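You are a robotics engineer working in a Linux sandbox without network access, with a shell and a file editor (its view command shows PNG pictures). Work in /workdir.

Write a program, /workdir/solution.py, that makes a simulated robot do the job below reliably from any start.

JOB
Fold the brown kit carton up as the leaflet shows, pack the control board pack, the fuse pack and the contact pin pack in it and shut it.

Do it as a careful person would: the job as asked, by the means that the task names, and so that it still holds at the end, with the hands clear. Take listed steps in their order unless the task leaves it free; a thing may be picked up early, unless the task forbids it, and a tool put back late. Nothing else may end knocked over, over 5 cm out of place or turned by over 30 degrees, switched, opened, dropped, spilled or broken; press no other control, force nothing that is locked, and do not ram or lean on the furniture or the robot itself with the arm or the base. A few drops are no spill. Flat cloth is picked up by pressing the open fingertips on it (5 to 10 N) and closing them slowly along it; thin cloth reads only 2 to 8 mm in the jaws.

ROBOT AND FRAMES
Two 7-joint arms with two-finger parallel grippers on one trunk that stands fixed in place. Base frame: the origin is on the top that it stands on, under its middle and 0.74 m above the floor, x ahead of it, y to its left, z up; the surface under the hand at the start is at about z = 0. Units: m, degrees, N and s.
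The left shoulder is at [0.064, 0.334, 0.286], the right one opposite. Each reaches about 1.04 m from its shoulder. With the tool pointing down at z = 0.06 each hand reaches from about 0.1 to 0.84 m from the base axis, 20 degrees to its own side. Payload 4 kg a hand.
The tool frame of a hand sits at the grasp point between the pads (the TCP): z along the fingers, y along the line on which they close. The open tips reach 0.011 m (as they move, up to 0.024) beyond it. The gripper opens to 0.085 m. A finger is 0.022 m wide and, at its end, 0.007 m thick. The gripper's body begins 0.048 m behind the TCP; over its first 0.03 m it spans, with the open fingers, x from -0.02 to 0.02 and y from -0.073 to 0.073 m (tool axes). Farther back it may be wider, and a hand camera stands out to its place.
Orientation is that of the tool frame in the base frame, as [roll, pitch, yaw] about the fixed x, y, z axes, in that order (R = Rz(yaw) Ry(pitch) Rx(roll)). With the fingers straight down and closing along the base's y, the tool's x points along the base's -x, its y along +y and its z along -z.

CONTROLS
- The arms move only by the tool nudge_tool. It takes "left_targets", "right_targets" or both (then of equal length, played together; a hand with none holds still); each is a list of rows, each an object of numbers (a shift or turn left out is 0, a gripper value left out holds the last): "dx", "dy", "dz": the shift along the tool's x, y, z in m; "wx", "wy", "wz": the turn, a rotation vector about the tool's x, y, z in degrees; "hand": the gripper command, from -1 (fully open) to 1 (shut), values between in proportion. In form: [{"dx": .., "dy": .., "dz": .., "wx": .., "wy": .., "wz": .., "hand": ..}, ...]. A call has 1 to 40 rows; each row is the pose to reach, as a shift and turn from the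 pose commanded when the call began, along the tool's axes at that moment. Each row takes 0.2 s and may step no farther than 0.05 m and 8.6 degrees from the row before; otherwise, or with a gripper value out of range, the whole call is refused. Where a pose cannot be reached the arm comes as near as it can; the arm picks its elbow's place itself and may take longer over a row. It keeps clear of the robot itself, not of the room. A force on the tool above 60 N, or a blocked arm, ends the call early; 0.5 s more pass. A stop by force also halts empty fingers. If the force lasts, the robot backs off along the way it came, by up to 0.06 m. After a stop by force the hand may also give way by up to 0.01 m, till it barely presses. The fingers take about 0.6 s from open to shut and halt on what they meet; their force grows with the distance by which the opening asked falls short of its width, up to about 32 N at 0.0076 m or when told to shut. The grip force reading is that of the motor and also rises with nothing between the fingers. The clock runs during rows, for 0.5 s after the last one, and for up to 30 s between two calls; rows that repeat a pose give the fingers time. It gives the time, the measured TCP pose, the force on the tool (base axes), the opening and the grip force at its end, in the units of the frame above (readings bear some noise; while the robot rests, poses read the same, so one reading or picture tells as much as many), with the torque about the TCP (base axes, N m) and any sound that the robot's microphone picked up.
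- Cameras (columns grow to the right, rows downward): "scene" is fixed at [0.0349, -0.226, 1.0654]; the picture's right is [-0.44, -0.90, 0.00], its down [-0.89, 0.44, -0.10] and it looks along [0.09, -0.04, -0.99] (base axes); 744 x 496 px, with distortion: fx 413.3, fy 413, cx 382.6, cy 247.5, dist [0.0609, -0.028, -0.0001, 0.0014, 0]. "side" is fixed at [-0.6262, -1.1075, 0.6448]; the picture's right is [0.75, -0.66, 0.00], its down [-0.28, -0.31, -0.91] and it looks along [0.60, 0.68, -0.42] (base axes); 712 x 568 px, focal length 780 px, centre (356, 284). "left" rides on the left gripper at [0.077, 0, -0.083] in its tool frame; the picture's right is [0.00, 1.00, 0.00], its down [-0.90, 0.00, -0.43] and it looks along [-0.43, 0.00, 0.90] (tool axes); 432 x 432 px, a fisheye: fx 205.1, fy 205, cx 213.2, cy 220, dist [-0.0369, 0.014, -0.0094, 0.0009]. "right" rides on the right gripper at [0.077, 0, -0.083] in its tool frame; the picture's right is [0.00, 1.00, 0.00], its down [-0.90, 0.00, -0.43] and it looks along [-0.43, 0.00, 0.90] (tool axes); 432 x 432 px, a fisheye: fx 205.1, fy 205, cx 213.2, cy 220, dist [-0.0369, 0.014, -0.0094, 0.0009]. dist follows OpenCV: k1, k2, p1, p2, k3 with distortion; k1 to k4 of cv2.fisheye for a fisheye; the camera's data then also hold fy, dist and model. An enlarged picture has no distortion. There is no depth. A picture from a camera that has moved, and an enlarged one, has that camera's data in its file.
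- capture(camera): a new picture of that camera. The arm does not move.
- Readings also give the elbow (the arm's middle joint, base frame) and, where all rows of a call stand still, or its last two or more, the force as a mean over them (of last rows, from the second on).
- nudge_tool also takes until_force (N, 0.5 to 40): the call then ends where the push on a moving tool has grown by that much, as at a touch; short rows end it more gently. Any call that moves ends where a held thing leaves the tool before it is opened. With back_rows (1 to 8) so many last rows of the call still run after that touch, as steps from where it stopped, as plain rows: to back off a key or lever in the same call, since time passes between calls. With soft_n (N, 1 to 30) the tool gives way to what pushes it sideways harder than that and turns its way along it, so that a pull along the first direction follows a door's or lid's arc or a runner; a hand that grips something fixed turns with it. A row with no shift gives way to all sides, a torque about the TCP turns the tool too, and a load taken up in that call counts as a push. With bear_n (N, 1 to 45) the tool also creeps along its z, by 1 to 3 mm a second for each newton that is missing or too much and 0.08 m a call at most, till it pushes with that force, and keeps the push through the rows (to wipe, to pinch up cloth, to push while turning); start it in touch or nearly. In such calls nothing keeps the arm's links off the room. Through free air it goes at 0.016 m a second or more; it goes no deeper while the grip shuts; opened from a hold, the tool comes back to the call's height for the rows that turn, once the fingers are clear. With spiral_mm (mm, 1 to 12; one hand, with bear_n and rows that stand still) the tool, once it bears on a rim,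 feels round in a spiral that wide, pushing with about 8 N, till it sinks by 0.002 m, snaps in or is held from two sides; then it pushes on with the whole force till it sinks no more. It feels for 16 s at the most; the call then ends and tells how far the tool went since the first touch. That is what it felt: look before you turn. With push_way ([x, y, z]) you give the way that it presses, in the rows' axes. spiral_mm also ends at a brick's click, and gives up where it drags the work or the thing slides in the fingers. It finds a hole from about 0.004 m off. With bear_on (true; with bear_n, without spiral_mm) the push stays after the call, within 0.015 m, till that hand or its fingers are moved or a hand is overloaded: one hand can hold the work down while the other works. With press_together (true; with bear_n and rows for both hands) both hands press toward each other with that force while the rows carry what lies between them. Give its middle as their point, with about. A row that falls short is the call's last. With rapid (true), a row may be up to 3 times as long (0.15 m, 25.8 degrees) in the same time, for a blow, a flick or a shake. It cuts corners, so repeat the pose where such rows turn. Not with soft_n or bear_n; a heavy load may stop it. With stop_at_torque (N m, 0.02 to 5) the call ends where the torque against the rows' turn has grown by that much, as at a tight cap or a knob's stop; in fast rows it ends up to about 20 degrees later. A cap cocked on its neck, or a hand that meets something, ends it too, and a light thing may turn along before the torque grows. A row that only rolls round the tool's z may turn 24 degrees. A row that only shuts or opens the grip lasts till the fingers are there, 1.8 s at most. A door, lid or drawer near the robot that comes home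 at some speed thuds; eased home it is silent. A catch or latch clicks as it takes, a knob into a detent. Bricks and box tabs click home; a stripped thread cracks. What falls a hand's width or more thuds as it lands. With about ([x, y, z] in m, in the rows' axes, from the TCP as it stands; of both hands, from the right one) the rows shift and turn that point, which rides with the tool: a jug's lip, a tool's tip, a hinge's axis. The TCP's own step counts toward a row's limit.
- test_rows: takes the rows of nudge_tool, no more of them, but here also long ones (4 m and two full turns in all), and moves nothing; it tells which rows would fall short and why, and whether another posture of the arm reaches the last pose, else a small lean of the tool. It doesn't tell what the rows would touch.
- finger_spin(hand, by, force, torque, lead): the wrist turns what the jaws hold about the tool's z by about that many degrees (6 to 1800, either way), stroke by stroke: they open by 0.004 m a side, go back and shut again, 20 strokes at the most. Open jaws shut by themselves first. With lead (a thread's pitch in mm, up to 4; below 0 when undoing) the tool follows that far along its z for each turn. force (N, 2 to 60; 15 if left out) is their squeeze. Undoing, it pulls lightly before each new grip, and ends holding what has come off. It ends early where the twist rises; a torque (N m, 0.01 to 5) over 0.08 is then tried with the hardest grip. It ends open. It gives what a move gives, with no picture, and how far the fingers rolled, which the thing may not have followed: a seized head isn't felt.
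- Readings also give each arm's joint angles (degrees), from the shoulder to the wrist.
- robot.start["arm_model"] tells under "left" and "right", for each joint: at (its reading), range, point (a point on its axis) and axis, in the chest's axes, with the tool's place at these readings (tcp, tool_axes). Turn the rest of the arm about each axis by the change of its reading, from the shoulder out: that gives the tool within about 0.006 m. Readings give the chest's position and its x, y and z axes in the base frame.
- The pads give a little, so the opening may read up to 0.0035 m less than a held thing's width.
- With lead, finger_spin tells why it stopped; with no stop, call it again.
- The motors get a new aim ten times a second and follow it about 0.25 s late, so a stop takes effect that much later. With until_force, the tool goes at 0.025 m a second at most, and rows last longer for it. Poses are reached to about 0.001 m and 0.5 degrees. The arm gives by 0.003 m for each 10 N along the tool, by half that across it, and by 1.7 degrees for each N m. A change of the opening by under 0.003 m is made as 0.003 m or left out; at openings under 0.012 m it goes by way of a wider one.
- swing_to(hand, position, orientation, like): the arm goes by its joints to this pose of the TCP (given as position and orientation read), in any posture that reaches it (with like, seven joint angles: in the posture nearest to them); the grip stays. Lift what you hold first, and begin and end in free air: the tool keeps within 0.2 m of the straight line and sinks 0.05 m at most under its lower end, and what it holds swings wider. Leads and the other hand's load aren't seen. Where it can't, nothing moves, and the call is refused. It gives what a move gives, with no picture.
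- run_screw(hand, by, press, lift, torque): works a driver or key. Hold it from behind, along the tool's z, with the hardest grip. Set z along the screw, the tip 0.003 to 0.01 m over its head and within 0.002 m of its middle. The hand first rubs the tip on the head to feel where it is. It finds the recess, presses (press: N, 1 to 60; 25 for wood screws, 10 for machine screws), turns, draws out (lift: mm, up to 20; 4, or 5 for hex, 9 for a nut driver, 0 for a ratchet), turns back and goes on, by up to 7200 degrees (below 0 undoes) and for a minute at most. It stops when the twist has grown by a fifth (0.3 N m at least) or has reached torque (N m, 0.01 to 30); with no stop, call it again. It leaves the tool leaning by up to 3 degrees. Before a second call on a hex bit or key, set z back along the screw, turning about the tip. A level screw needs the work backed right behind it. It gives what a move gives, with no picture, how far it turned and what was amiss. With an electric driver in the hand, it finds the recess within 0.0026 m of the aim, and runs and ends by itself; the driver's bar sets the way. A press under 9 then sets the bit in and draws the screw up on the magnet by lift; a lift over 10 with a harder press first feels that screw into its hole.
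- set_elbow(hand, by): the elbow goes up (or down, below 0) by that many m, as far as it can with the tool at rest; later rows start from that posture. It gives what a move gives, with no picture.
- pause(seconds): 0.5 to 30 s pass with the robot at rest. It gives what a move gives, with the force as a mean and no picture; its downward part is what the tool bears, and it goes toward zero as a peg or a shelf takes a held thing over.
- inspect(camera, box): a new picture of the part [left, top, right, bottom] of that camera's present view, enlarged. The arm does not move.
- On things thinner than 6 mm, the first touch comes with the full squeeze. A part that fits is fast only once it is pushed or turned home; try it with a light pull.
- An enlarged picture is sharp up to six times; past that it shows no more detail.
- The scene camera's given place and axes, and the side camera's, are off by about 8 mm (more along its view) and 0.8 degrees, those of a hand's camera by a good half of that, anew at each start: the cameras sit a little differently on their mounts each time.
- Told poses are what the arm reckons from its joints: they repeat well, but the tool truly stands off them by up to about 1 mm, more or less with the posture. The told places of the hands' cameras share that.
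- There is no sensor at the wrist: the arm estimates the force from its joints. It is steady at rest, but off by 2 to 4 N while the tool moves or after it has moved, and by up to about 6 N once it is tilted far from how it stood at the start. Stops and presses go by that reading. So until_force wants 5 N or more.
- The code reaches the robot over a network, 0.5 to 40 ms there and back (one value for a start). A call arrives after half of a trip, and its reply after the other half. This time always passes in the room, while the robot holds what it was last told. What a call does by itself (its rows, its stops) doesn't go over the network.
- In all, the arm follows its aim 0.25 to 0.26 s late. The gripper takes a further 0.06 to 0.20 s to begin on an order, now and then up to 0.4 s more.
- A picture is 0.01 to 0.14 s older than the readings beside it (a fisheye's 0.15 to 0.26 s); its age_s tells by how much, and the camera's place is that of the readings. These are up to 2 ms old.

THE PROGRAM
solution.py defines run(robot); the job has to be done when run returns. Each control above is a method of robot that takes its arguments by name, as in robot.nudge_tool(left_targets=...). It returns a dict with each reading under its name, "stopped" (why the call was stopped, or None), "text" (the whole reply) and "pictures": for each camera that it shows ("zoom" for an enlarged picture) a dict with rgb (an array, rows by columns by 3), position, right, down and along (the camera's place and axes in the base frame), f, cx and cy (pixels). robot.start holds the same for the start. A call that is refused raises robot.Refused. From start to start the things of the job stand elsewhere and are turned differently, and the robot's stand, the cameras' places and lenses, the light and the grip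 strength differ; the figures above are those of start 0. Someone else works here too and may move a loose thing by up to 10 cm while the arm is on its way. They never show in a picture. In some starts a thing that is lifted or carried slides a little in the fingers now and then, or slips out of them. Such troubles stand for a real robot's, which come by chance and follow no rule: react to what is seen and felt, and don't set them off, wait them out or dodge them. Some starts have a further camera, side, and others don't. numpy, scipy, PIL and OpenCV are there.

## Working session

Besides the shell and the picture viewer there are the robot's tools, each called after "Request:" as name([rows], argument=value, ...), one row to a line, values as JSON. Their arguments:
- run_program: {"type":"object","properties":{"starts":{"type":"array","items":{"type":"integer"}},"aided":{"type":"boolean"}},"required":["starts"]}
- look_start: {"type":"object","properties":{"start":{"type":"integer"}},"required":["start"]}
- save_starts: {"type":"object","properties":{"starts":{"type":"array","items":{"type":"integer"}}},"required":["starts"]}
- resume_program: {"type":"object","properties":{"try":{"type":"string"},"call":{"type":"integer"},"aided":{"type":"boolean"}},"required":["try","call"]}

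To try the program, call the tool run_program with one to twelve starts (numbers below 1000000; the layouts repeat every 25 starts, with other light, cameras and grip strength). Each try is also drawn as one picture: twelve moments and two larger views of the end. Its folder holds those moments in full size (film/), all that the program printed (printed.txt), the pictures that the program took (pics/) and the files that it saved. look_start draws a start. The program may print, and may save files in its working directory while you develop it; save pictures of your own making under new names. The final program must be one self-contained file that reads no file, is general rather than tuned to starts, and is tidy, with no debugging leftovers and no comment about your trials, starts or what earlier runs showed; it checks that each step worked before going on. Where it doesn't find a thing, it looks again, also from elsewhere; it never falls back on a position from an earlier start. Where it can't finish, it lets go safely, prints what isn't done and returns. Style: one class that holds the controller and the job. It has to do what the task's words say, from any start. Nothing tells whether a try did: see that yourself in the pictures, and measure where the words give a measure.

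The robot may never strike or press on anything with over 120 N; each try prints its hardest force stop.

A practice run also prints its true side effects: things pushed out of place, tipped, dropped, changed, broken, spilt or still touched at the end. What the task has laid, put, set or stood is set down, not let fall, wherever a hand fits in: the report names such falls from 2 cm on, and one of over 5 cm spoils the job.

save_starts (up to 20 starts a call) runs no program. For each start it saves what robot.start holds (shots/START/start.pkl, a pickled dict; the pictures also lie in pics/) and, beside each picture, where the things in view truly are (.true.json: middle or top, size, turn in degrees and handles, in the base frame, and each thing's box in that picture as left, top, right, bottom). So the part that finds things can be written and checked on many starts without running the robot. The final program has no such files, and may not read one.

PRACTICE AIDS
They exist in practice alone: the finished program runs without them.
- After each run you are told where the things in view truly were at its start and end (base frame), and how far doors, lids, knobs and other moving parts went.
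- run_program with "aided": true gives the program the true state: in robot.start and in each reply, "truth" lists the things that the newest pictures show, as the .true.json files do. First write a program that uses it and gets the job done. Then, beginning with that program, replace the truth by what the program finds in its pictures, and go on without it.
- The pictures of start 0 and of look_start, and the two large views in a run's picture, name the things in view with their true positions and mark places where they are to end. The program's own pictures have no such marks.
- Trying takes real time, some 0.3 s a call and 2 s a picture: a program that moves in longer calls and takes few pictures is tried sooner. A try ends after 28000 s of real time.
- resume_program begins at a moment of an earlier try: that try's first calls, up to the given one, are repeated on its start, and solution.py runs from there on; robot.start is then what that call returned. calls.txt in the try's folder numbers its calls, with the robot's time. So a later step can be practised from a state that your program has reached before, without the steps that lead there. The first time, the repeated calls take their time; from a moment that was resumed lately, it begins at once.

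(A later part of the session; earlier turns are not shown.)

```bash
cd /workdir/dev; sed -n 262,305p p3_job.py; echo ......; sed -n 520,914p p3_job.py | head -c 24000
```

```text
        moves, out, crease = [], -self.lengthwise, self.at(0, -0.131)
        for hand, sign, slant in product(HANDS, (1, -1), (0, -12, 12)):
            axes = tool_axes(sign * out, slant * self.across)

            def behind(degrees):
                return tip_at(crease + turn(np.cross(out, UP), degrees) @ (0.046 * out) - 0.028 * out - 0.011 * UP, axes, 0.06)

            def gripping(degrees, reach, width=0.0):
                fold = turn(np.cross(out, UP), degrees - 90)
                return tip_at(crease + fold @ (reach * UP), fold @ axes, width)

            start = moved(behind(24), 0.008 * out)
            moves.append(move_of(hand, [
                ([moved(start, 0.07 * UP), start], 0.025), ([behind(a) for a in np.linspace(24, 84, 9)], 0.008),
                ([gripping(90, 0.028, 0.012)], 0.007), ([gripping(90, 0.028)], 0.01), ([gripping(90, 0.021), gripping(117, 0.014)], 0.003),
                ([gripping(117, 0.004)], 0.0006, 1), ([gripping(98, 0.02), gripping(80, 0.022)], 0.005), ([gripping(80, 0.022, 0.04)], 0.01),
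                ([gripping(80, 0.09, 0.04)], 0.02)], (slant / 12) ** 2))
        return [Work(moves, self.front_pins(), FRONT)]

    def front_works(self, _):
        """Shut fingers lift the front wall by the corner that the bent inner wall makes, and stand it up against the ears."""
        moves = []
        crease, out, up = self.crease("front")
        points = [crease + turn(np.cross(out, up), a) @ (np.interp(a, (30, 80), (0.047, 0.038)) * out - CARD / 2 * up)
                  for a in np.linspace(6, 90, 15)]
        for hand, (axes, cost) in product(HANDS, self.lift_grips(out)):
            arc = [self.nose_at(point, out, axes) for point in points]
            back = arc[:5:-2]
            moves.append(move_of(hand, self.lift_strokes(crease, out, 0.056, axes, 0.045) + [
                (arc, 0.008, 5), (back + [moved(back[-1], 0.02 * out), moved(back[-1], 0.02 * out + 0.07 * UP)], 0.02)], cost))
        return [Work(moves, self.front_pins(), FRONT)]

    def roll_works(self, _):
        """The shut fingertips bear on the inner wall close to its crease, draw the front wall upright by it and roll it
        over the ears. Then their knuckle bears on the rim while they push the wall home, so that its tabs enter the slots."""
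        moves, out = [], -self.lengthwise
        rest = np.clip(self.angles["rim"] + self.angles["inner"], 70, 105)
        rising = np.linspace((min(self.angles["front"], 55) - 12, rest - 8, 0.012), (90, rest + 27, 0.014), 8)
        path = [*rising[:-1], *np.linspace(rising[-1], (90, 135, 0.028), 5)[:-1], *np.linspace((90, 135, 0.028), (90, 172, 0.036), 6)]
        for hand, sign, slant in product(HANDS, (1, -1), (0, -10, 10)):
            def leaning(degrees):
                return turn(np.cross(out, UP), degrees) @ tool_axes(sign * out, slant * self.across)

            def tips(*places):
......
        return (np.linalg.norm(points[:, None] - mounts[:, :3], axis=-1) - mounts[:, 3]).min(initial=1)

    def room(self, poses):
        """How far the carton keeps, at each of these poses, from the things that have to stay and from the robot."""
        shape, things = self.carton_points(np.eye(4)), distance_to(np.concatenate([apply(self.leaflet, LEAFLET_BASE), self.clutter]))
        return np.array([min(things[cells(points)].min(), self.mount_gap(points) + 0.01) for points in (apply(pose, shape) for pose in poses)])

    def first_stop(self, start, goal):
        """The goal if the carton can be slid straight to it, or else the corner of a way with two legs; None if it cannot get there."""
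        sideways = (goal - start)[1, 3]
        stops = [goal, shifted(goal, 0, -sideways, 0), shifted(start, 0, sideways, 0)]
        rooms = self.room([pose for stop in stops for leg in ((start, stop), (stop, goal)) for pose in poses_between(*leg, 9)]).reshape(3, -1)
        best = (np.minimum(rooms.min(1), 0.02) - (0, 0.003, 0.003)).argmax()
        return stops[best] if rooms[best].min() > min(0.007, rooms[0, 0] - 0.004) else None

    def stations(self, after):
        """The poses that leave room for a fold, and how unhandy each is. The less room there is, the closer they are set."""
        side, shape, swept = np.sign(self.lengthwise[1]), self.carton_points(np.eye(4))[::2], self.swept(after)
        mounts = self.mounts[self.mounts[:, 2] < 0.03]

        def cost(pose):
            into_mounts = (mounts[:, 3] - np.linalg.norm(apply(pose, shape)[:, None, :2] - mounts[:, :2], axis=-1)).max()
            return (30 * abs(pose[0, 3] - 0.24) + 8 * abs(side * pose[1, 3] + 0.075) + 4 * abs(pose[1, 0])
                    + 20 * max(0.0, into_mounts) + 5 * apart(pose, self.carton) - 0.5 * (pose is self.carton))

        for pitch, yaws in ((0.04, (0, -12, 12)), (0.01, (0, -12, 12, -22, 22))):
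            grid = [frame(turn(UP, yaw) @ np.diag([1, side, 1]), (x, side * y, CARD / 2))
                    for x, y, yaw in product(np.arange(0.09, 0.29, 0.015), np.arange(-0.195, 0.17, pitch), yaws)]
            poses = [pose for pose, room in zip(grid, self.room(grid))
                     if self.inland[cells(pose[:3, 3])] > 0.055 and room > 0.009 and self.mount_gap(apply(pose, swept)) > 0.008]
            if len(poses) > 55:
                break
        poses += [self.carton] * bool(self.mount_gap(apply(self.carton, swept)) > 0)
        return poses, np.array([cost(pose) for pose in poses])

    def station_for(self, fold):
        """The handiest pose in which the arms can make the fold, once the packs are out of the way."""
        here, pinning, found = self.carton, self.pinning, []
        poses, costs = self.stations(fold.after)
        places, order, self.pinning = np.reshape(poses, (-1, 4, 4))[:, :2, 3], costs.copy(), None
        for tried in range(min(90, len(poses))):
            k = order.argmin()
            self.carton, order[k] = poses[k], np.inf
            order += 1.5 * np.exp(-(((places - places[k]) / (0.02, 0.06)) ** 2).sum(1))
            cost = np.inf if self.first_stop(here, self.carton) is None else self.pair(fold, tuple(self.packs))[0]
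            found += [(cost + 0.4 * costs[k], cost, k)] * bool(cost < np.inf)
            if found and min(found)[1] < FAIR + tried / 6:
                break
        self.carton, self.pinning = here, pinning
        self.update_obstacles()
        if not found:
            raise Stuck("there is no place where both hands reach the carton")
        return poses[min(found)[2]]

    def slide_to(self, goal):
        """Sets the packs that are in the way aside, and slides the carton to the goal."""
        for _ in range(7):
            stop = self.first_stop(self.carton, goal)
            stop = goal if stop is None else stop
            swept = np.concatenate([self.carton_points(pose) for pose in poses_between(self.carton, stop, 8)])
            for name in list(self.packs):
                if cKDTree(swept[:, :2]).query(self.pack_points(name)[:, :2])[0].min() < 0.05:
                    self.set_aside(name, swept)
            if apart(self.carton, goal) < 0.008:
                return
            self.drag(stop)

    def make_room(self, fold):
        """Brings the carton to where the arms can make the fold, unless it lies there. Gives the two arms' plans."""
        cost, plan, pin = self.pair(fold)
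        for limit in (FAIR + 1, FAIR + 8, np.inf)[bool(self.packed):]:
            if cost < limit:
                break
            self.slide_to(self.station_for(fold))
            cost, plan, pin = self.pair(fold)
        if plan is None:
            raise Stuck("the two hands cannot both reach the carton")
        return plan, pin

    # ------------------------------------------------------------------ the leaflet

    def leaflet_moves(self, goal):
        """A hand pinches the top corner on its own side, with its wrist out to that side and off the wall, and slides the leaflet."""
        moves, down = [], unit(LEAFLET[1] - LEAFLET[2])
        for (hand, corner), sign, degrees in product(zip(HANDS, LEAFLET[2:]), (1, -1), (45, 65, 85)):
            inward = unit(corner * (0, -1, 0))
            closing = np.cross(down, inward)
            along = turn(closing, degrees) @ down
            axes = np.column_stack([np.cross(sign * closing, along), sign * closing, along])

            def at_corner(pose, depth, width):
                return Step(pose @ tip_at(corner + 0.014 * (down + inward) + depth * along, axes).pose, width)

            shift = apply(np.linalg.inv(self.leaflet) @ goal, corner) - corner
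            moves.append(move_of(hand, [
                ([at_corner(self.leaflet, depth, 0.04) for depth in (-0.07, 0.016)], 0.01), ([at_corner(self.leaflet, 0.016, 0.0)], 0.01),
                ([at_corner(pose, 0.016, 0.0) for pose in poses_between(self.leaflet, goal, 5)], 0.005),
                ([at_corner(goal, -0.07, 0.03)], 0.01)], 10 * (shift @ inward - np.linalg.norm(shift))))
        return moves

    def slide_leaflet(self, goal):
        """Slides the leaflet toward the goal, in several pulls if a hand cannot follow all the way."""
        self.unpin()
        for _ in range(4):
            self.update_obstacles(without=("leaflet",))
            plans = next(filter(None, (self.plans(self.leaflet_moves(toward(self.leaflet, goal, share))) for share in (1, 0.8, 0.6, 0.4))), None)
            self.update_obstacles()
            if not plans or apart(self.leaflet, goal, 0.21) < 0.024:
                break
            hand, (reach, pinch, slide, _) = plans[0].move.hand, plans[0].move.tag
            self.park(OTHER[hand], plans[0].balls)
            self.take_up(plans[0])
            last = self.leaflet
            if self.play({hand: reach.steps}, reach.pace) and self.play({hand: pinch.steps}, pinch.pace):
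                self.play({hand: slide.steps}, slide.pace)
                self.leaflet = self.aim[hand].pose @ np.linalg.inv(pinch.steps[0].pose) @ last
            self.grip(hand, 0.03)
            self.play({hand: [moved(self.aim[hand], -0.086 * self.aim[hand].pose[:3, 2])]}, 0.01)
            self.update_obstacles()
            self.track_leaflet(last)

    def set_leaflet_back(self):
        """Slides the leaflet back to the wall if it stands in the arms' working space, and along the wall if that is too near."""
        back, offset = self.wall
        middle = apply(self.leaflet, (LEAFLET_DEPTH / 2, 0, 0))
        goal = frame(np.column_stack([back, np.cross(UP, back), UP]), middle + (offset - 0.022 - LEAFLET_DEPTH - middle @ back) * back)
        if back[0] > 0 and apart(self.leaflet, goal) > 0.06:
            self.slide_leaflet(goal)
        if back[0] > 0 and goal[0, 3] < 0.385:
            things, ends = distance_to(np.concatenate([self.clutter, *map(self.pack_points, self.packs)])), []
            for way in (1, -1):
                end, edge = shifted(goal, *(-0.006 * back[:2]), 0), LEAFLET_BASE[way * LEAFLET_BASE[:, 1] > 0.2] + (0, 0.02 * way, 0)
                while way * end[1, 3] < 0.43 and np.minimum(things - 0.012, self.inland)[cells(apply(end, edge))].min() > 0:
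                    end = end @ on_table(0, 0.01 * way, 0)
                ends.append(end)
            self.slide_leaflet(max(ends, key=lambda end: abs(end[1, 3])))

    def restore_leaflet(self):
        """Draws the shut carton out of the leaflet's way, and slides the leaflet back into its place."""
        if apart(self.leaflet, self.leaflet_home) < 0.015:
            return
        way = poses_between(self.leaflet, self.leaflet_home, 20)
        swept = distance_to(np.concatenate([apply(pose, LEAFLET_BASE) for pose in way]))
        free = [pose for pose in self.stations({})[0] if swept[cells(self.carton_points(pose))].min() > 0.004]
        self.slide_to(min(free, key=partial(apart, self.carton), default=self.carton))
        carton = distance_to(self.carton_points())
        way = [pose for pose in way if carton[cells(apply(pose, LEAFLET_BASE))].min() > 0.004]
        self.slide_leaflet(way[-1] if way else self.leaflet)
        if apart(self.leaflet, self.leaflet_home) > 0.04:
            raise Stuck("the leaflet does not get back to its place")

    # ------------------------------------------------------------------ the packs

    def grasp_moves(self, name, poses, grips, spare):
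        """A hand comes down round a pack that lies at one of the poses (pose, cost)."""
        moves = []
        for (pose, cost), grip in product(poses, grips):
            hand, axis, sign, lean = grip
            closing = sign * pose[:3, axis]
            axes = tool_axes(closing, lean * np.cross(closing, UP))
            width = PACKS[name].size[axis]
            tip = pose[:3, 3] + (0.004 + FINGER_WIDTH / 2 * abs(axes[2, 0])) * UP + 0.004 * axes[:, 2] * (1, 1, 0)
            down = Step(tip_at(tip, axes, width).pose, min(WIDE, width + spare))
            moves.append(Move(hand, [moved(down, 0.1 * UP), moved(down, 0.05 * UP), down], cost + (lean / 25) ** 2, (grip, pose)))
        return moves

    def take_moves(self, name, grips):
        return self.grasp_moves(name, [(self.packs[name], 0)], grips, 0.007 if self.in_carton(self.packs[name]) else 0.022)

    def put_plans(self, name, poses, grips):
        poses = [(shifted(pose, 0, 0, half), cost) for pose, cost in poses for half in (0, 180)]
        return self.lone_plans(self.grasp_moves(name, poses, grips, 0.007))

    def carry_plans(self, name, poses, axes):
        """The best way for one hand to take a pack up and to set it down at one of the poses; None if there is none."""
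        self.update_obstacles(without=(name,))
        takes = {plan.move.tag[0]: plan for plan in self.lone_plans(self.take_moves(name, grips_along(axes)), 0.008)[::-1]}
        pairs = [(takes[put.move.tag[0]], put) for put in self.put_plans(name, poses, list(takes))]
        self.update_obstacles()
        return min(pairs, default=None, key=lambda pair: pair[0].cost + pair[1].cost + 0.1 * abs(pair[0].joints[0, 6] - pair[1].joints[0, 6]))

    def pick(self, name, take):
        """Takes a pack up. Tells whether it lay where it had been seen and is in the fingers."""
        grip, seen = take.move.tag
        hand, width = grip[0], PACKS[name].size[grip[1]]
        self.unpin()
        self.make_way(take)
        self.take_up(take)
        if not self.find_pack(name, self.look(hand)) or apart(self.packs[name], seen, 0.05) > 0.012:
            return False
        above, _, down = self.take_moves(name, [grip])[0].steps
        self.play({hand: [above, moved(down, 0.028 * UP)]}, 0.03)
        if self.play({hand: [down]}, 0.008, until_force=12):
            self.grip(hand, width - 0.009)
            if abs(self.measured(hand).width - width + 0.001) < 0.004:
                self.carrying = hand
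                del self.packs[name]
                self.update_obstacles()
            else:
                self.grip(hand, down.width)
        self.play({hand: [Step(above.pose, self.aim[hand].width)]}, 0.02)
        return self.holds()

    def holds(self):
        """Tells whether a pack is still in the fingers."""
        if self.carrying and self.measured(self.carrying).width < self.aim[self.carrying].width + 0.003:
            self.carrying = None
        return bool(self.carrying)

    def hover(self, put):
        """Carries the pack to above its place. Tells whether it is still held."""
        self.make_way(put)
        self.take_up(put._replace(move=put.move._replace(steps=[self.aim[put.move.hand]])))
        return self.holds()

    def set_down(self, hand, down, leeway=0.06):
        """Lowers the pack till it stands and lets it go, unless it meets something more than `leeway` too early."""
        shut = self.aim[hand].width
        self.play({hand: [Step(moved(down, 0.06 * UP).pose, shut)]}, 0.02)
        self.play({hand: [Step(moved(down, -0.002 * UP).pose, shut)]}, 0.005, until_force=10)
        if (self.measured(hand).pose - down.pose)[2, 3] < leeway:
            self.carrying = None
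            self.grip(hand, down.width)
        self.rise(hand, 0.11)

    def bare_places(self, name, swept, for_good):
        """Poses (pose, cost) for a pack on bare table off the swept points, in batches, the best first.

        If it is to stay there, they lie outside the area in which the carton is moved and worked on.
        """
        across, along = MAP[..., 0], MAP[..., 1] * np.sign(self.lengthwise[1])
        unused = ~((across > 0.03) & (across < 0.43) & (along > -0.38) & (along < 0.32) & for_good)
        unused[cells(np.concatenate([swept, *(self.pack_points(other) for other in self.packs if other != name)]))] = False
        room = np.minimum(np.minimum(self.open, self.inland) + 0.015, distance_in(unused))[::6, ::6]
        spots = MAP[::6, ::6][room > 0.065]
        to_arm = np.min([np.linalg.norm(spots[:, :2] - arm["points"][0, :2], axis=1) for arm in self.arms.values()], axis=0)
        costs = (2 * np.linalg.norm(spots - self.packs[name][:3, 3], axis=1) + 40 * np.clip(0.09 - room[room > 0.065], 0, None)
                 + 30 * np.clip(0.26 - to_arm, 0, None) + 20 * np.clip(np.abs(spots[:, 0] - 0.22) - 0.13, 0, None))
        costs += 20 * np.clip(0.4 - np.abs(spots[:, 1]), 0, None) + 1.2 * (spots @ self.lengthwise > 0) if for_good else 4 * np.abs(spots[:, 1])
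        return ([(on_table(*spots[k, :2], yaw), costs[k]) for k in batch for yaw in (0, 90)]
                for batch in np.array_split(np.argsort(costs), 1 + len(costs) // 12))

    def set_aside(self, name, swept, next_grips=()):
        """Carries a pack to a bare place off the swept points: for good, or to where one of the next grips can take it over."""
        def ways_to(poses):
            if next_grips:
                self.update_obstacles(without=(name,))
                takes = self.lone_plans(self.grasp_moves(name, poses, next_grips, 0.03), 0.004)
                poses = list({id(plan.move.tag[1]): (plan.move.tag[1], plan.cost) for plan in takes[::-1]}.values())
            return poses and self.carry_plans(name, poses, [axis for axis in (0, 1) if PACKS[name].size[axis] < WIDE - 0.015])

        for _ in range(4):
            plans = next(filter(None, map(ways_to, self.bare_places(name, swept, not next_grips))), None)
            if not plans:
                raise Stuck(f"no hand can set the {name} aside")
            take, put = plans
            if self.pick(name, take) and self.hover(put):
                self.set_down(put.move.hand, put.move.steps[-1])
                self.packs[name] = put.move.tag[1]
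                if self.find_pack(name, self.look(put.move.hand)):
                    return self.update_obstacles()
            self.seek_pack(name)
        raise Stuck(f"the {name} cannot be set aside")

    def place_of(self, name):
        pack = PACKS[name]
        length = self.across if pack.across else self.lengthwise
        return frame(np.column_stack([length, np.cross(UP, length), UP]), self.at(*pack.place, CARD))

    def places_for(self, name):
        """A pack's place, and others close by that may leave the fingers more room; with what each costs."""
        return [(shifted(self.place_of(name), x, y, 0), 600 * abs(x + y)) for x, y in ((0, 0), (0.004, 0), (-0.004, 0), (0, 0.003), (0, -0.003))]

    def bring_in_reach(self, name, axes):
        """Moves a pack to where a hand that reaches its place can take it; or the carton, if no hand reaches that place."""
        self.update_obstacles(without=(name,))
        grips = list(dict.fromkeys(put.move.tag[0] for put in self.put_plans(name, self.places_for(name), grips_along(axes))))
        self.update_obstacles()
        if grips:
            self.set_aside(name, self.carton_points(), grips[:6])
        else:
            self.slide_to(self.station_for(self.folds()[-1]))

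    def carry_in(self, name):
        """Carries a pack to its place in the carton. Tells whether it was set down and is seen there."""
        axes = [0 if PACKS[name].across else 1]
        plans = self.carry_plans(name, self.places_for(name), axes)
        if not plans:
            if apart(self.packs[name], self.place_of(name), 0.03) > 0.012:
                self.bring_in_reach(name, axes)
            return False
        (take, put), hand, self.planned = plans, plans[0].move.hand, self.carton
        if not self.pick(name, take):
            return False
        while put and self.hover(put):
            self.track()
            if apart(self.carton, self.planned) < 0.015:
                self.set_down(hand, self.corrected(put.move.steps[-1]), 0.014)
                if not self.holds():
                    self.packs[name] = self.place_of(name)
                    return self.find_pack(name, self.look(hand))
                break
            put, self.planned = next(iter(self.put_plans(name, self.places_for(name), [take.move.tag[0]])), None), self.carton
        if self.holds() and self.hover(take):
            self.set_down(hand, take.move.steps[-1])
        return False

    def pack(self, name):
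        """Packs a pack, and sets it right if it has landed too far from its place."""
        if name not in self.packs:
            self.seek_pack(name)
        for allowed in (0.006, 0.006, 0.008, 0.01, 0.012, 0.012, 0.012):
            if not self.carry_in(name):
                self.seek_pack(name)
            if apart(self.packs[name], self.place_of(name), 0.03) < allowed:
                self.packed[name] = np.linalg.inv(self.carton) @ self.packs.pop(name)
                return self.update_obstacles()
        raise Stuck(f"the {name} does not get to its place")

    # ------------------------------------------------------------------ the job

    def folds(self):
        """The folds in their order; the last one shuts the carton."""
        def plain(_, move):
            self.perform(move.hand, move.tag)

        sides = [Fold(f"{end} side", self.side_works, self.lift, {f"{end} side": 89, f"{end} front ear": -32, f"{end} back ear": -32}, 78)
                 for end in ("far", "near")]
        ears = [Fold(f"{end} {which} ear", self.ear_works, plain, {f"{end} {which} ear": 85}, 55)
                for end, which in product(("far", "near"), ("front", "back"))]
        return [*sides, *ears,
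                Fold("inner", self.bend_works, self.lift, {"inner": 42, "rim": 6}, 24),
                Fold("inner", self.pinch_works, plain, {"inner": 63, "rim": 4}, 45),
                Fold("front", self.front_works, self.lift, {"front": 45}, 25),
                Fold("rim", self.roll_works, self.roll, {"front": 90, "rim": 85, "inner": 95, "far side": 89, "near side": 89,
                                                         "far front ear": 90, "near front ear": 90}, 0),
                Fold("flap", self.flap_works, self.lift, {"flap": 50}, 38),
                *(Fold(f"{end} wing", self.wing_works, self.lift, {f"{end} wing": 93}, 80) for end in ("near", "far")),
                Fold("back", self.lid_works, plain, {"back": 37, "lid": -4}, 25),
                Fold("lid", self.shut_works, self.shut, {"lid": 91, "back": 88, "flap": 91}, 80)]

    def make(self, fold):
        """Makes a fold and looks at it; makes it again if it has not taken, or if the carton slid away under the hand."""
        trouble, may_slide = "the carton does not stay in its place", fold.name in (*FRONT, *LID[:2])
        for _ in range(6):
            plan, pin = self.make_room(fold)
            before, finished = self.angles, False
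            try:
                if not self.stage(plan, pin):
                    self.unpin()
                    continue
                staged = self.carton
                fold.play(fold.name, plan.move)
                self.angles, finished, trouble = {**self.angles, **fold.after}, True, f"the {fold.name} does not stay folded"
            except Stuck as reason:
                trouble = str(reason)
                if self.aim[plan.move.hand].width < plan.move.steps[0].width:
                    self.grip(plan.move.hand, 0.025)
                self.hands_off()
            self.track(folded=[name for name, angle in fold.after.items() if name in (fold.name, "lid") or abs(angle - before[name]) > 12])
            if finished and self.angles[fold.name] >= fold.least and self.angles["lid"] > -30:
                if may_slide or apart(self.carton, staged) < 0.008:
                    self.setbacks = 0
                    return
                may_slide = True
                self.unpin()
            self.setbacks += 1
        raise Stuck(trouble)

    def hands_off(self):
        """Sets down what is carried, and takes both hands up off the work."""
        if self.holds():
            now = self.measured(self.carrying)
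            self.set_down(self.carrying, moved(Step(now.pose, now.width + 0.012), (0.004 - tip_of(now)[2]) * UP), np.inf)
        rise = max(0.015, 0.1 - min(tip_of(self.aim[hand])[2] for hand in HANDS))
        if not self.play({hand: [moved(self.aim[hand], rise * UP)] for hand in HANDS}):
            for hand in HANDS:
                self.rise(hand)
        self.pinning = None

    def run(self):
        *folds, shutting = self.folds()
        steps = [("finding the carton", self.survey), ("making room at the leaflet", self.set_leaflet_back),
                 ("laying the blank out", lambda: self.slide_to(self.station_for(folds[0])))]
        steps += [(f"folding the {fold.name}", partial(self.make, fold)) for fold in folds]
        steps += [("making room to shut the carton", partial(self.make_room, shutting))]
        steps += [(f"packing the {name}", partial(self.pack, name)) for name in PACKS]
        steps += [("shutting the carton", partial(self.make, shutting)), ("putting the leaflet back", self.restore_leaflet)]
        try:
            while steps:
                steps[0][1]()
                steps.pop(0)
        except (Stuck, self.robot.Refused) as reason:
            print(f"Stopped, since {reason}. Not done: {', '.join(dict(steps))}.")
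        self.hands_off()
```

```bash
cd /workdir/dev; sed -n 520,914p p3_job.py | tail -c +24001; cat foot_dev.py; cat t0.py; cat t4.py
```

```text
import time as _t, os
from PIL import Image
np.set_printoptions(precision=4,suppress=True,linewidth=200)
_LOG=open('log.txt','w')
def print(*a,end='\n'):
    _LOG.write(' '.join(map(str,a))+end);_LOG.flush()
class Spy:
    def __init__(s,r): s.r=r;s.start=r.start;s.Refused=r.Refused;s.truth={};s.n=0;s.take(r.start);s.verbose=False
    def take(s,r):
        s.fresh={t['name'].replace('brown kit carton ',''):t for t in r.get('truth') or []}; s.truth.update(s.fresh)
    def __getattr__(s,k):
        def f(**a):
            try: r=getattr(s.r,k)(**a)
            except s.Refused as e:
                print('  REFUSED',k,a.get('hand'),str(e)[:160]); raise
            s.n+=1; s.take(r)
            ex=[l for l in r['text'].split('\n') if not l.startswith(('time','left_','right_','chest','left joints','right joints')) and 'of its own' not in l]
            ex=[e for e in ex if e and e!='taken' and 'stops so far' not in e and 'as much as was asked' not in e]
            if ex: print('  #%d'%s.n,k,[e[:200] for e in ex])
            return r
        return f
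class Dev(CartonPacker):
    loud=False; rescue=False; watch=None; show=()
    def __init__(s,robot):
        super().__init__(Spy(robot)); s.pics0=robot.start['pictures']; s.records=[]; s.aided=bool(robot.start.get('truth')); s.c0=_t.process_time()
    def T(s): return '#%d t%.0f c%.0f'%(s.robot.n,s.state['time'],_t.process_time()-s.c0)
    def local(s,p): return np.round(apply(np.linalg.inv(s.carton),p)*1000+(0,0,1.5),1)
    def play(s,paths,pace=0.02,**o):
        ok=super().play(paths,pace,**o)
        if s.loud==2:
            s.robot.capture(camera='scene'); s.seen=dict(s.robot.fresh); pose,ang=s.true_state()
            if pose is not None: print('   w',[round(ang.get(x,999)) for x in('back','lid','flap')],s.local(pose[:3,3])[:2],'%.1f'%turn_between(s.carton,pose),end=' ')
        if s.loud or not ok and not o:
            for h in paths: print('  '+s.T(),h[0],'tip',s.local(tip_of(s.measured(h))),'lag',np.round(s.carton[:3,:3].T@s.lag(h)*1000,1),'F',np.round(s.carton[:3,:3].T@s.state[h+'_force'],0),'w',s.state[h+'_grip_width'],'' if ok else 'SHORT')
        return ok
    def names(s,side):
        far='right' if side>0 else 'left'; near='left' if side>0 else 'right'
        m={'front':'front wall','rim':'wall top','inner':'inner wall','back':'back wall','lid':'lid','flap':'lid flap'}
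        for e,t in(('far',far),('near',near)):
            m.update({e+' side':t+' side',e+' front ear':t+' front ear',e+' back ear':t+' back ear',e+' wing':t+' lid wing'})
        return m
    def look(s,*cams):
        out=[]
        for c in cams:
            v=super().look(c)[0]; s.seen.update(s.robot.fresh); out.append(v)
            s.shots.append(dict(n=s.robot.n,camera=c,joints={h:s.state[h+'_joint angles'] for h in HANDS},widths={h:s.aim[h].width for h in HANDS}))
        return out
    seen={}; shots=[]
    def true_state(s):
        seen=s.seen; T=seen.get('brown kit carton')
        if not T: return None,{}
        a=np.radians(T['yaw']); side=1 if np.cos(a)>0 else -1; c=np.array(T['centre'][:2]); src=[(0,0)];dst=[c]
        for n,p in(('front wall',(0,-.0767)),('back wall',(0,.0767)),('right side',(.0916,0)),('left side',(-.0916,0))):
            if n in seen: src.append(p);dst.append(seen[n]['pivot'][:2])
        def res(x):
            R=np.array([[np.cos(x[2]),-np.sin(x[2])],[np.sin(x[2]),np.cos(x[2])]])
            return np.r_[(np.array(src)@R.T+x[:2]-dst).ravel(),0.1*(x[2]-a)]
        x=least_squares(res,[*c,a]).x; a=x[2]
        return frame(np.column_stack([side*np.array([np.cos(a),np.sin(a),0]),(-np.sin(a),np.cos(a),0),UP]),(*x[:2],CARD/2)),{k:seen[n]['now'] for k,n in s.names(side).items() if n in seen}
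    def report(s,what,folded=(),failed=False):
        pose,ang=s.true_state()
        if pose is None: print(s.T(),what,s.carton[:2,3],{k:round(s.angles[k]) for k in folded}); return
        e=np.round((s.carton-pose)[:2,3]*1000,1); y=turn_between(pose,s.carton)
        off={k:(round(s.angles[k]),round(v)) for k,v in ang.items() if k in folded or abs(s.angles[k]-v)>(14 if 'ear' in k or k in('rim','inner') else 5)}
        bad=failed or apart(pose,s.carton)>0.004 or any(abs(a-b)>20 for k,(a,b) in off.items() if k not in('rim','inner'))
        if bad or off or apart(pose,s.carton)>0.0025 or what!='track': print(s.T(),'BADVISION' if bad else '',what,pose[:2,3].round(3),'%.0f'%np.degrees(pose[1,0]),'err',e,'%.1f'%y,off or '','shots%d'%len(s.shots) if len(s.shots)>2 else '')
        if bad and s.rescue: s.carton=pose; s.angles={**s.angles,**ang}; s.update_obstacles()
        return pose,ang
    def track(s,folded=()):
        s.seen={}; s.shots=[]; rec=dict(n=s.robot.n,carton=s.carton,angles=s.angles,folded=list(folded),errors=dict(s.camera_errors),casts=dict(s.casts),shots=s.shots); failed=False; old=s.carton
        try: super().track(folded)
        except Stuck as e:
            print(s.T(),'TRACK FAILED',e); failed=True
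            if not(s.aided and s.rescue): raise
        finally:
            rec['got']=(s.carton,s.angles); rec['truth']=s.true_state(); s.records.append(rec); _p.dump(s.records,open('records.pkl','wb'))
        s.report('moved%.0f'%(1000*apart(old,s.carton)) if apart(old,s.carton)>0.005 else 'track',folded,failed)
    def survey(s):
        try: super().survey()
        except Stuck as e:
            print('SURVEY FAILED',e); raise
        s.report('survey'); len(s.packs)<3 and print('packs',list(s.packs))
        _p.dump({k:getattr(s,k) for k in('wall','inland','open','clutter','leaflet','packs','carton','camera_errors')},open('map.pkl','wb'))
    def find_pack(s,name,views):
        ok=super().find_pack(name,views); t=s.robot.truth.get(name)
        if ok and t and len(views)==1:
            e=(s.packs[name][:2,3]-t['centre'][:2])*1000; y=(turn_between(np.eye(4),s.packs[name])-t['yaw']+90)%180-90
            if np.abs(e).max()>2.5 or abs(y)>2: print('  pack err',name.split()[-2],views[0].camera,e.round(1),'%.1f'%y)
        if not ok: print(s.T(),'pack not seen',name.split()[-2],[v.camera for v in views][:3])
        return ok
    def track_leaflet(s,last):
        e=s.leaflet; super().track_leaflet(last); t=s.robot.truth.get('leaflet'); f=lambda p:'%s %.1f'%(p[:2,3].round(3),turn_between(np.eye(4),p))
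        if t: p=on_table(*t['centre'][:2],t['yaw']+90); t=f(shifted(p,*(-.0965*p[:2,0]),0))+' tilt %s'%t['tilt']
        print(s.T(),'leaflet from',f(last),'aim',f(e),'seen',f(s.leaflet),'true',t)
    def zoom(s,cam,p,half=0.16):
        c=s.pics0.get(cam) or s.pics0['scene']; cam=cam if cam in s.pics0 else 'scene'
        q=(np.array(p)-c['position'])@np.array([c['right'],c['down'],c['along']]).T
        u,v,w=c['cx']+c['f']*q[0]/q[2],c['cy']+c['f']*q[1]/q[2],c['f']*half/q[2]; H,W=c['rgb'].shape[:2]
        s.robot.inspect(camera=cam,box=[int(max(0,u-w)),int(max(0,v-.75*w)),int(min(W-1,u+w)),int(min(H-1,v+.75*w))])
    def route(s,hand,goal,width,direct,ceiling=None):
        r=super().route(hand,goal,width,direct,ceiling)
        if ceiling and (not r and ceiling>.3 or r and os.environ.get('V')): print(s.T(),'low route',ceiling,r and len(r),s.forward(hand,s.joints(hand))[0][:2,3].round(2),s.forward(hand,goal)[0][:2,3].round(2))
        return r
    def stage(s,plan,pin):
        z=lambda st:' '.join('%.1f'%v for v in s.carton[:3,:2].T@st.pose[:3,2])+' '+'uv'[int(abs(s.lengthwise@st.pose[:3,1])>.7)]
        print(s.T(),'==',s.now,plan.move.hand[0],z(plan.move.steps[0]),'c%.1f'%plan.cost,*(('pin','%.2f,%.2f'%pin.move.tag[:2],z(pin.move.steps[0]),'c%.1f'%pin.cost) if pin else ()))
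        return super().stage(plan,pin)
    def do(s,hand,stroke,shift=0.0):
        w=s.watch and s.watch(s,stroke)
        if not w: return super().do(hand,stroke,shift)
        n,names=w; parts=[stroke.steps[k:k+n] for k in range(0,len(stroke.steps),n)]
        for k,p in enumerate(parts):
            super().do(hand,Stroke(p,stroke.pace,stroke.hold if k==len(parts)-1 else 0),shift)
            s.robot.capture(camera=hand); s.seen=dict(s.robot.fresh); ang=s.true_state()[1]
            print('   w',hand[0],s.local(tip_of(s.measured(hand))),'lag',np.round(s.carton[:3,:3].T@s.lag(hand)*1000,1),'F',np.round(s.carton[:3,:3].T@s.state[hand+'_force'],0),'%.0f'%(1000*s.state[hand+'_grip_width']),[round(ang.get(x,999)) for x in names])
    def make(s,fold):
        s.now=fold.name; s.works=fold.works.__name__; super().make(fold); s.save()
        if fold.name in('near back ear','rim','lid'): s.zoom('side',s.at(0,0,0.03),0.17)
    def shut(s,*a):
        s.loud=2*s.aided
        try: super().shut(*a)
        finally: s.loud=False
    def save(s): _p.dump({k:{h:tuple(v) for h,v in s.aim.items()} if k=='aim' else getattr(s,k) for k in STATE},open('state%d.pkl'%s.robot.n,'wb'))
    def load(s,path):
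        for k,v in _p.load(open(path,'rb')).items(): setattr(s,k,{h:Step(*x) for h,x in v.items()} if k=='aim' else v)
        s.pics0={'scene':s.robot.capture(camera='scene')['pictures']['scene']}; s.aided=True; s.update_obstacles()
    def hands_off(s):
        e=_s.exc_info()[1]
        if e: print(s.T(),'TROUBLE',e)
        super().hands_off()
    def station_for(s,fold):
        p=super().station_for(fold); print(s.T(),'station',fold.name,p[:2,3].round(3),'%.0f'%np.degrees(p[1,0]),'here' if p is s.carton else ''); return p
    def set_aside(s,name,swept,g=()):
        super().set_aside(name,swept,g); print(s.T(),'aside',name.split()[-2],s.packs[name][:2,3].round(2))
    def pack(s,name):
        super().pack(name); print(s.T(),'packed',name.split()[-2],(s.packed[name][:2,3]*1000).round(0)); s.save()
STATE=('aim','pinning','carrying','carton','planned','angles','leaflet','leaflet_home','clutter','packs','packed','casts','camera_errors','wall','inland','open')
import pickle as _p, sys as _s
def run(robot):
    d=Dev(robot)
    try: trial(d)
    except Stuck as e: print('STUCK',e)
    except Exception:
        import traceback; print(traceback.format_exc())
    print(d.T(),'END')
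def trial(d): d.run()
def trial(d):
    d.load('/workdir/runs/079_start79/state470.pkl')
    old=d.do
    def do(hand,stroke,shift=0.0):
        n=2 if d.setbacks and len(stroke.steps)>3 and stroke.pace<0.01 else 99
        parts=[stroke.steps[k:k+n] for k in range(0,len(stroke.steps),n)]
        for k,p in enumerate(parts):
            CartonPacker.do(d,hand,Stroke(p,stroke.pace,stroke.hold if k==len(parts)-1 else 0),shift)
            o=OTHER[hand]; d.robot.capture(camera=o); d.seen=dict(d.robot.fresh); d.robot.capture(camera=hand); d.seen.update(d.robot.fresh); pose,ang=d.true_state()
            L=lambda h:np.round(d.carton[:3,:3].T@d.lag(h)*1000,1)
            print('w',d.local(tip_of(d.measured(hand))),'lag',L(hand),'F',np.round(d.carton[:3,:3].T@d.state[hand+'_force'],0),'pin',L(o),'at',d.local(pose[:3,3])[:2],[round(ang.get(x,999)) for x in FRONT])
    if SPLIT: d.do=do
    d.loud=not SPLIT
    d.make(d.folds()[9])
SPLIT=True
```

```bash
cd /workdir/dev; cat p0_head.py
```

```text
"""Folds the kit carton up as its leaflet shows, packs the three packs in it and shuts it."""
import re
from collections import namedtuple
from functools import partial
from itertools import product

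import cv2
import numpy as np
from scipy.optimize import least_squares
from scipy.spatial import cKDTree
from scipy.spatial.transform import Rotation

HANDS = ("left", "right")
OTHER = {"left": "right", "right": "left"}
UP = np.array([0.0, 0.0, 1.0])
WIDE = 0.085                                    # full opening of a gripper
FINGER_WIDTH, FINGER_THICK = 0.022, 0.007
CARD = 0.003                                    # thickness of the card
FAIR = 4.0                                      # plans that cost less keep well clear of limits and things
KINDS = UNKNOWN, TABLE, BROWN, WHITE, BY_ARM, PINK, GREEN, BLUE = range(8)   # what a pixel shows


def _both_halves(half):
    return half + [(-u, v) for u, v in reversed(half)]


def _blank():
    """The flat blank in mm; u runs across it, v from the front wall to the lid.

    For each panel: its parent, a point of its crease, the way from the crease outward, its outline.
    """
    def strip(parent, way, half):
        return parent, (0, half[0][1]), (0, way), _both_halves(half)

    panels = {
        "floor": (None, (0, 0), (0, 1), _both_halves([(91.5, -76.7), (91.5, 76.7)])),
        "front": strip("floor", -1, [(93, -76.7), (93, -124.7)]),
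        "rim": strip("front", -1, [(88.7, -124.7), (88.7, -131.2)]),
        "inner": strip("rim", -1, [(88.5, -131.2), (85.7, -176.2), (68, -176.2), (66, -179.5),
                                   (35, -179.5), (33, -176.2)]),
        "back": strip("floor", 1, [(91.5, 76.7), (91.5, 124.5)]),
        "lid": strip("back", 1, [(87.3, 124.5), (87.3, 267.6)]),
        "flap": strip("lid", 1, [(82, 267.6), (70.7, 307)]),
    }
    for sign, end in ((1, "far"), (-1, "near")):
        for name, parent, crease, way, outline in (
            ("side", "floor", (91.5, 0), (1, 0), [(91.5, -73.5), (139.5, -73.5), (139.5, 73.5), (91.5, 73.5)]),
            ("front ear", end + " side", (116, -73.3), (0, -1),
             [(94.6, -73.3), (137.5, -73.3), (137.5, -111.5), (127.5, -131.7), (94.6, -131.7)]),
            ("back ear", end + " side", (116, 73.3), (0, 1),
             [(94.6, 73.3), (137.5, 73.3), (137.5, 107.5), (127.5, 127.5), (94.6, 127.5)]),
            ("wing", "lid", (87, 210), (1, 0),
             [(87, 131), (95, 132.5), (103, 138), (112, 148), (120, 160), (127, 175), (127, 245.5), (87, 260)]),
        ):
            panels[f"{end} {name}"] = (parent, (sign * crease[0], crease[1]), (sign * way[0], way[1]),
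                                       [(sign * u, v) for u, v in outline])
    return panels


Panel = namedtuple("Panel", "parent crease way outline")
PANELS = {name: Panel(parent, np.array([*crease, 0.0]) / 1000, np.array([*way, 0.0]),
                      np.array([(u, v, 0.0) for u, v in outline]) / 1000)
          for name, (parent, crease, way, outline) in _blank().items()}

# The packs in the order of packing: colour; length, width and height; where each goes in the carton (u, v);
# and whether it lies there with its length across, in which case it is gripped by its ends.
Pack = namedtuple("Pack", "kind size place across")
PACKS = {"control board pack": Pack(GREEN, (0.085, 0.056, 0.020), (-0.035, -0.013), False),
         "fuse pack": Pack(PINK, (0.060, 0.040, 0.018), (0.033, 0.045), True),
         "contact pin pack": Pack(BLUE, (0.065, 0.036, 0.018), (0.037, -0.020), False)}
LEAFLET = np.array([(0, -0.21, 0), (0, 0.21, 0), (0.135, 0.21, 0.265), (0.135, -0.21, 0.265)])   # its leaning face
LEAFLET_DEPTH = 0.193

CELL = 0.005                                    # the map of the table
MAP = np.stack(np.meshgrid(np.arange(-0.4, 0.7, CELL), np.arange(-0.9, 0.9, CELL), 0.0, indexing="ij"), -1)[:, :, 0]

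# Balls round a hand, in its tool frame: x, y, z, radius, and the share of the opening that adds to y.
HAND_BALLS = np.array(
    [(0, s * y, z, r, s * k) for s in (1, -1) for y, z, r, k in
     ((0.004, 0.010, 0.012, 0.5), (0.008, -0.012, 0.014, 0.5), (0.020, -0.036, 0.020, 0.4), (0.040, -0.062, 0.022, 0.15))]
    + [(0, 0, -0.075, 0.038, 0), (0, 0, -0.12, 0.042, 0), (0, 0, -0.17, 0.044, 0), (0, 0, -0.215, 0.044, 0),
       (0, 0, -0.26, 0.046, 0), (0.082, 0, -0.092, 0.022, 0), (-0.05, 0, -0.066, 0.02, 0), (-0.05, 0, -0.095, 0.02, 0),
       (0.055, 0.025, -0.16, 0.026, 0), (0.055, -0.025, -0.16, 0.026, 0),
       (0.02, 0, 0.008, 0.03, 0), (-0.02, 0, 0.008, 0.03, 0)])
FINGER_BALLS, LOAD_BALLS = [0, 1, 4, 5], [len(HAND_BALLS) - 2, len(HAND_BALLS) - 1]
ARM_BALLS = [(1, 3, k) for k in (0.3, 0.48, 0.66, 0.84, 1.0)] + [(3, 5, k) for k in (0.2, 0.4, 0.6, 0.8, 1.0)]
RADII = np.r_[HAND_BALLS[:, 3], [0.05] * len(ARM_BALLS)]
KEEP_OFF = np.r_[HAND_BALLS[:, 3], [0.085] * 5, [0.05] * 5]      # the radii between one arm and the other

Step = namedtuple("Step", "pose width")                  # a tool pose and the opening that goes with it
Stroke = namedtuple("Stroke", "steps pace hold", defaults=[0])   # steps played in one go, then a rest in s
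Move = namedtuple("Move", "hand steps cost tag")         # one way to do a stroke
Plan = namedtuple("Plan", "move joints balls cost")      # that way, with the arm's postures along it
# A two-handed step: the ways to do it, the ways to hold the carton meanwhile, the panels that it moves,
# and whether the carton is held by its rim.
Work = namedtuple("Work", "moves pins moving by_rim", defaults=[(), False])
# A fold: its crease, the works that can make it, how one is played, the angles that it leaves, the least that will do.
Fold = namedtuple("Fold", "name works play after least")
# A picture: the camera's name, pose and lens; each pixel's colour and kind.
View = namedtuple("View", "camera pose lens colours kinds")
LID = ("back", "lid", "flap", "far wing", "near wing")
FRONT = ("front", "rim", "inner")


class Stuck(Exception):
    """A step of the job cannot be done."""


def unit(v):
    v = np.asarray(v, float)
    return v / np.linalg.norm(v, axis=-1, keepdims=True)


def turn(axis, degrees):
    x, y, z = axis
    cross = np.array([[0, -z, y], [z, 0, -x], [-y, x, 0]]) / np.sqrt(x * x + y * y + z * z)
    return np.eye(3) + np.sin(np.radians(degrees)) * cross + (1 - np.cos(np.radians(degrees))) * cross @ cross


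def frame(axes, origin):
    pose = np.eye(4)
    pose[:3, :3], pose[:3, 3] = axes, origin
    return pose


def apply(pose, points):
    return np.asarray(points, float) @ pose[:3, :3].T + pose[:3, 3]


def moved(step, shift):
    return Step(frame(step.pose[:3, :3], step.pose[:3, 3] + shift), step.width)


def tool_axes(closing, lean=(0, 0, 0)):
    """Fingers down and closing along `closing`; then the wrist leans along `lean`, by its length in degrees."""
    y = unit(closing)
    axes = np.column_stack([np.cross(y, -UP), y, -UP])
    size = np.linalg.norm(lean)
    return turn(np.cross(UP, lean), size) @ axes if size > 1e-9 else axes


def tip_length(width):
    """How far the fingertips reach beyond the TCP at this opening."""
    return 0.024 - 0.057 * (1 - np.sqrt(1 - (width / 0.114 - 0.087) ** 2))


def tip_at(point, axes, width=0.0):
    return Step(frame(axes, np.asarray(point) - tip_length(width) * axes[:, 2]), width)


def tip_of(step):
    return apply(step.pose, (0, 0, tip_length(step.width)))


def tip_corner(axes, toward):
    """From the middle of the shut fingertips to their edge or corner that reaches farthest that way."""
    share = np.clip(unit(toward) @ axes[:, :2] / 0.05, -1, 1)
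    return axes[:, :2] @ (share * (FINGER_WIDTH / 2, FINGER_THICK))


def open_tip(axes, finger, toward):
    """From the middle between the wide open fingertips to the point of the one on the `finger` side
    that reaches farthest that way."""
    side = np.sign(axes[:, 1] @ finger)
    corners = np.array([(x, side * (WIDE / 2 + y), z) for x in (-0.01, 0.01) for y, z in ((0, 0), (0.007, 0), (0.0115, -0.003))]) @ axes.T
    reach = corners @ unit(toward)
    return corners[reach > reach.max() - 0.0005].mean(0)


def hand_balls(pose, width, loaded=False):
    """Middles of the balls that enclose a hand, for any array of poses."""
    width = np.broadcast_to(width, pose.shape[:-2])[..., None]
    local = np.broadcast_to(HAND_BALLS[:, :3], pose.shape[:-2] + (len(HAND_BALLS), 3)).copy()
    local[..., 1] += width * HAND_BALLS[:, 4]
    local[..., FINGER_BALLS, 2] += tip_length(width) - 0.024
    if not loaded:
        local[..., LOAD_BALLS, :] = (0, 0, -0.12)
    return local @ np.swapaxes(pose[..., :3, :3], -1, -2) + pose[..., None, :3, 3]


def hand_gap(steps, points):
    """Least gap between a hand at any of these steps and the points."""
    balls = hand_balls(np.array([step.pose for step in steps]), np.array([step.width for step in steps]))
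    return (np.linalg.norm(balls[:, :, None] - points, axis=-1).min(-1, initial=1) - HAND_BALLS[:, 3]).min()


def grips_along(axes):
    """Grips on a pack: the hand, the pack's axis to close along, its sign, and the lean of the wrist."""
    return list(product(HANDS, axes, (1, -1), (0, -16, 16, -26, 26, -33, 33, -38, 38, -44, 44)))


def move_of(hand, strokes, cost):
    strokes = [Stroke(*stroke) for stroke in strokes]
    return Move(hand, [step for stroke in strokes for step in stroke.steps], cost, strokes)


def steps_between(a, b, length, degrees=7.0):
    """Even steps from a to b (without a), with the fingertips on a straight line."""
    spin = Rotation.from_matrix(a.pose[:3, :3].T @ b.pose[:3, :3]).as_rotvec()
    start, end = tip_of(a), tip_of(b)
    count = int(max(np.linalg.norm(end - start) / length, np.degrees(np.linalg.norm(spin)) / degrees) - 1e-6) + 1
    return [tip_at(start + k * (end - start), a.pose[:3, :3] @ Rotation.from_rotvec(k * spin).as_matrix(),
                   a.width + k * (b.width - a.width)) for k in np.arange(1, count + 1) / count]


def key_steps(steps, count):
    """So many of the steps, in their order; each takes the tool and the wrist farthest from those picked before."""
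    poses = np.array([step.pose for step in steps])
    marks = np.concatenate([poses[:, :3, 3], poses[:, :3, 3] - 0.3 * poses[:, :3, 2]], axis=1)
    gaps, picked = np.linalg.norm(marks[:, None] - marks, axis=-1), [0]
    while len(picked) < count:
        picked.append(gaps[picked].min(0).argmax())
    return [steps[k] for k in sorted(picked)]


def on_table(x, y, yaw):
    return frame(turn(UP, yaw), (x, y, 0))


def shifted(pose, x, y, yaw):
    """A pose turned about its own origin and shifted, both in the plane of the table."""
    return frame(turn(UP, yaw) @ pose[:3, :3], pose[:3, 3] + (x, y, 0))


def turn_between(a, b):
    spin = b[:3, :3] @ a[:3, :3].T
    return np.degrees(np.arctan2(spin[1, 0], spin[0, 0]))


def apart(a, b, lever=0.15):
    """How far two poses on the table differ, in m; a turn counts with this lever."""
    return max(np.linalg.norm((a - b)[:2, 3]), lever * np.radians(abs(turn_between(a, b))))


def toward(a, b, share):
    return shifted(a, *(share * (b - a)[:2, 3]), share * turn_between(a, b))


def poses_between(a, b, count):
    return [toward(a, b, share) for share in np.linspace(0, 1, count)]


def panel_pose(name, angles):
    """Takes a panel's points in the flat blank to where they are with the creases at these angles."""
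    panel = PANELS[name]
    if panel.parent is None:
        return np.eye(4)
    fold = turn((panel.way[1], -panel.way[0], 0), angles.get(name, 0.0))
    return panel_pose(panel.parent, angles) @ frame(fold, panel.crease - fold @ panel.crease)


def rectangle(length, width, height):
    return np.array([(1, 1, 2), (-1, 1, 2), (-1, -1, 2), (1, -1, 2)]) * (length, width, height) / 2


def border(outline, pitch):
    """Points about `pitch` apart round an outline."""
    return np.concatenate([np.linspace(a, b, int(np.linalg.norm(b - a) / pitch) + 1, endpoint=False)
                           for a, b in zip(outline, np.roll(outline, -1, axis=0))])


def fill(outline, pitch):
    """Points about `pitch` apart over a flat convex outline."""
    middle = np.mean(outline, axis=0)
    rings = int(np.linalg.norm(outline - middle, axis=1).max() / pitch) + 1
    return np.concatenate([middle[None]] + [border(middle + k * (outline - middle), pitch) for k in np.arange(1, rings + 1) / rings])


def cells(points):
    """The map's cells under these points."""
    index = np.round((np.asarray(points)[..., :2] - MAP[0, 0, :2]) / CELL).astype(int)
    return tuple(np.moveaxis(np.clip(index, 0, np.array(MAP.shape[:2]) - 1), -1, 0))


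def distance_in(area):
    """For each cell of the map, how far it lies inside the area."""
    return CELL * cv2.distanceTransform(area.astype(np.uint8), cv2.DIST_L2, 5)


def distance_to(points):
    """For each cell of the map, how far it lies from the nearest of the points."""
    area = np.ones(MAP.shape[:2], bool)
    area[cells(points)] = False
    return distance_in(area)


def sample(picture, pixels):
    pixels = np.clip(pixels, -9, 9999).astype(np.float32)
    if picture.dtype == np.float32:
        return cv2.remap(picture, pixels, None, cv2.INTER_LINEAR)
    column, row = np.moveaxis(np.round(pixels).astype(int), -1, 0)
    inside = (row >= 0) & (row < picture.shape[0]) & (column >= 0) & (column < picture.shape[1])
    return picture[row * inside, column * inside] * inside


OUTLINES = {name: border(panel.outline, 0.007) for name, panel in PANELS.items()}
SURFACES = {name: fill(panel.outline, 0.014) for name, panel in PANELS.items()}
LEAFLET_BASE = fill(np.array([*LEAFLET[:2], (LEAFLET_DEPTH, 0.21, 0), (LEAFLET_DEPTH, -0.21, 0)]), 0.015)
LEAFLET_POINTS = np.concatenate([fill(LEAFLET, 0.015), LEAFLET_BASE])
```

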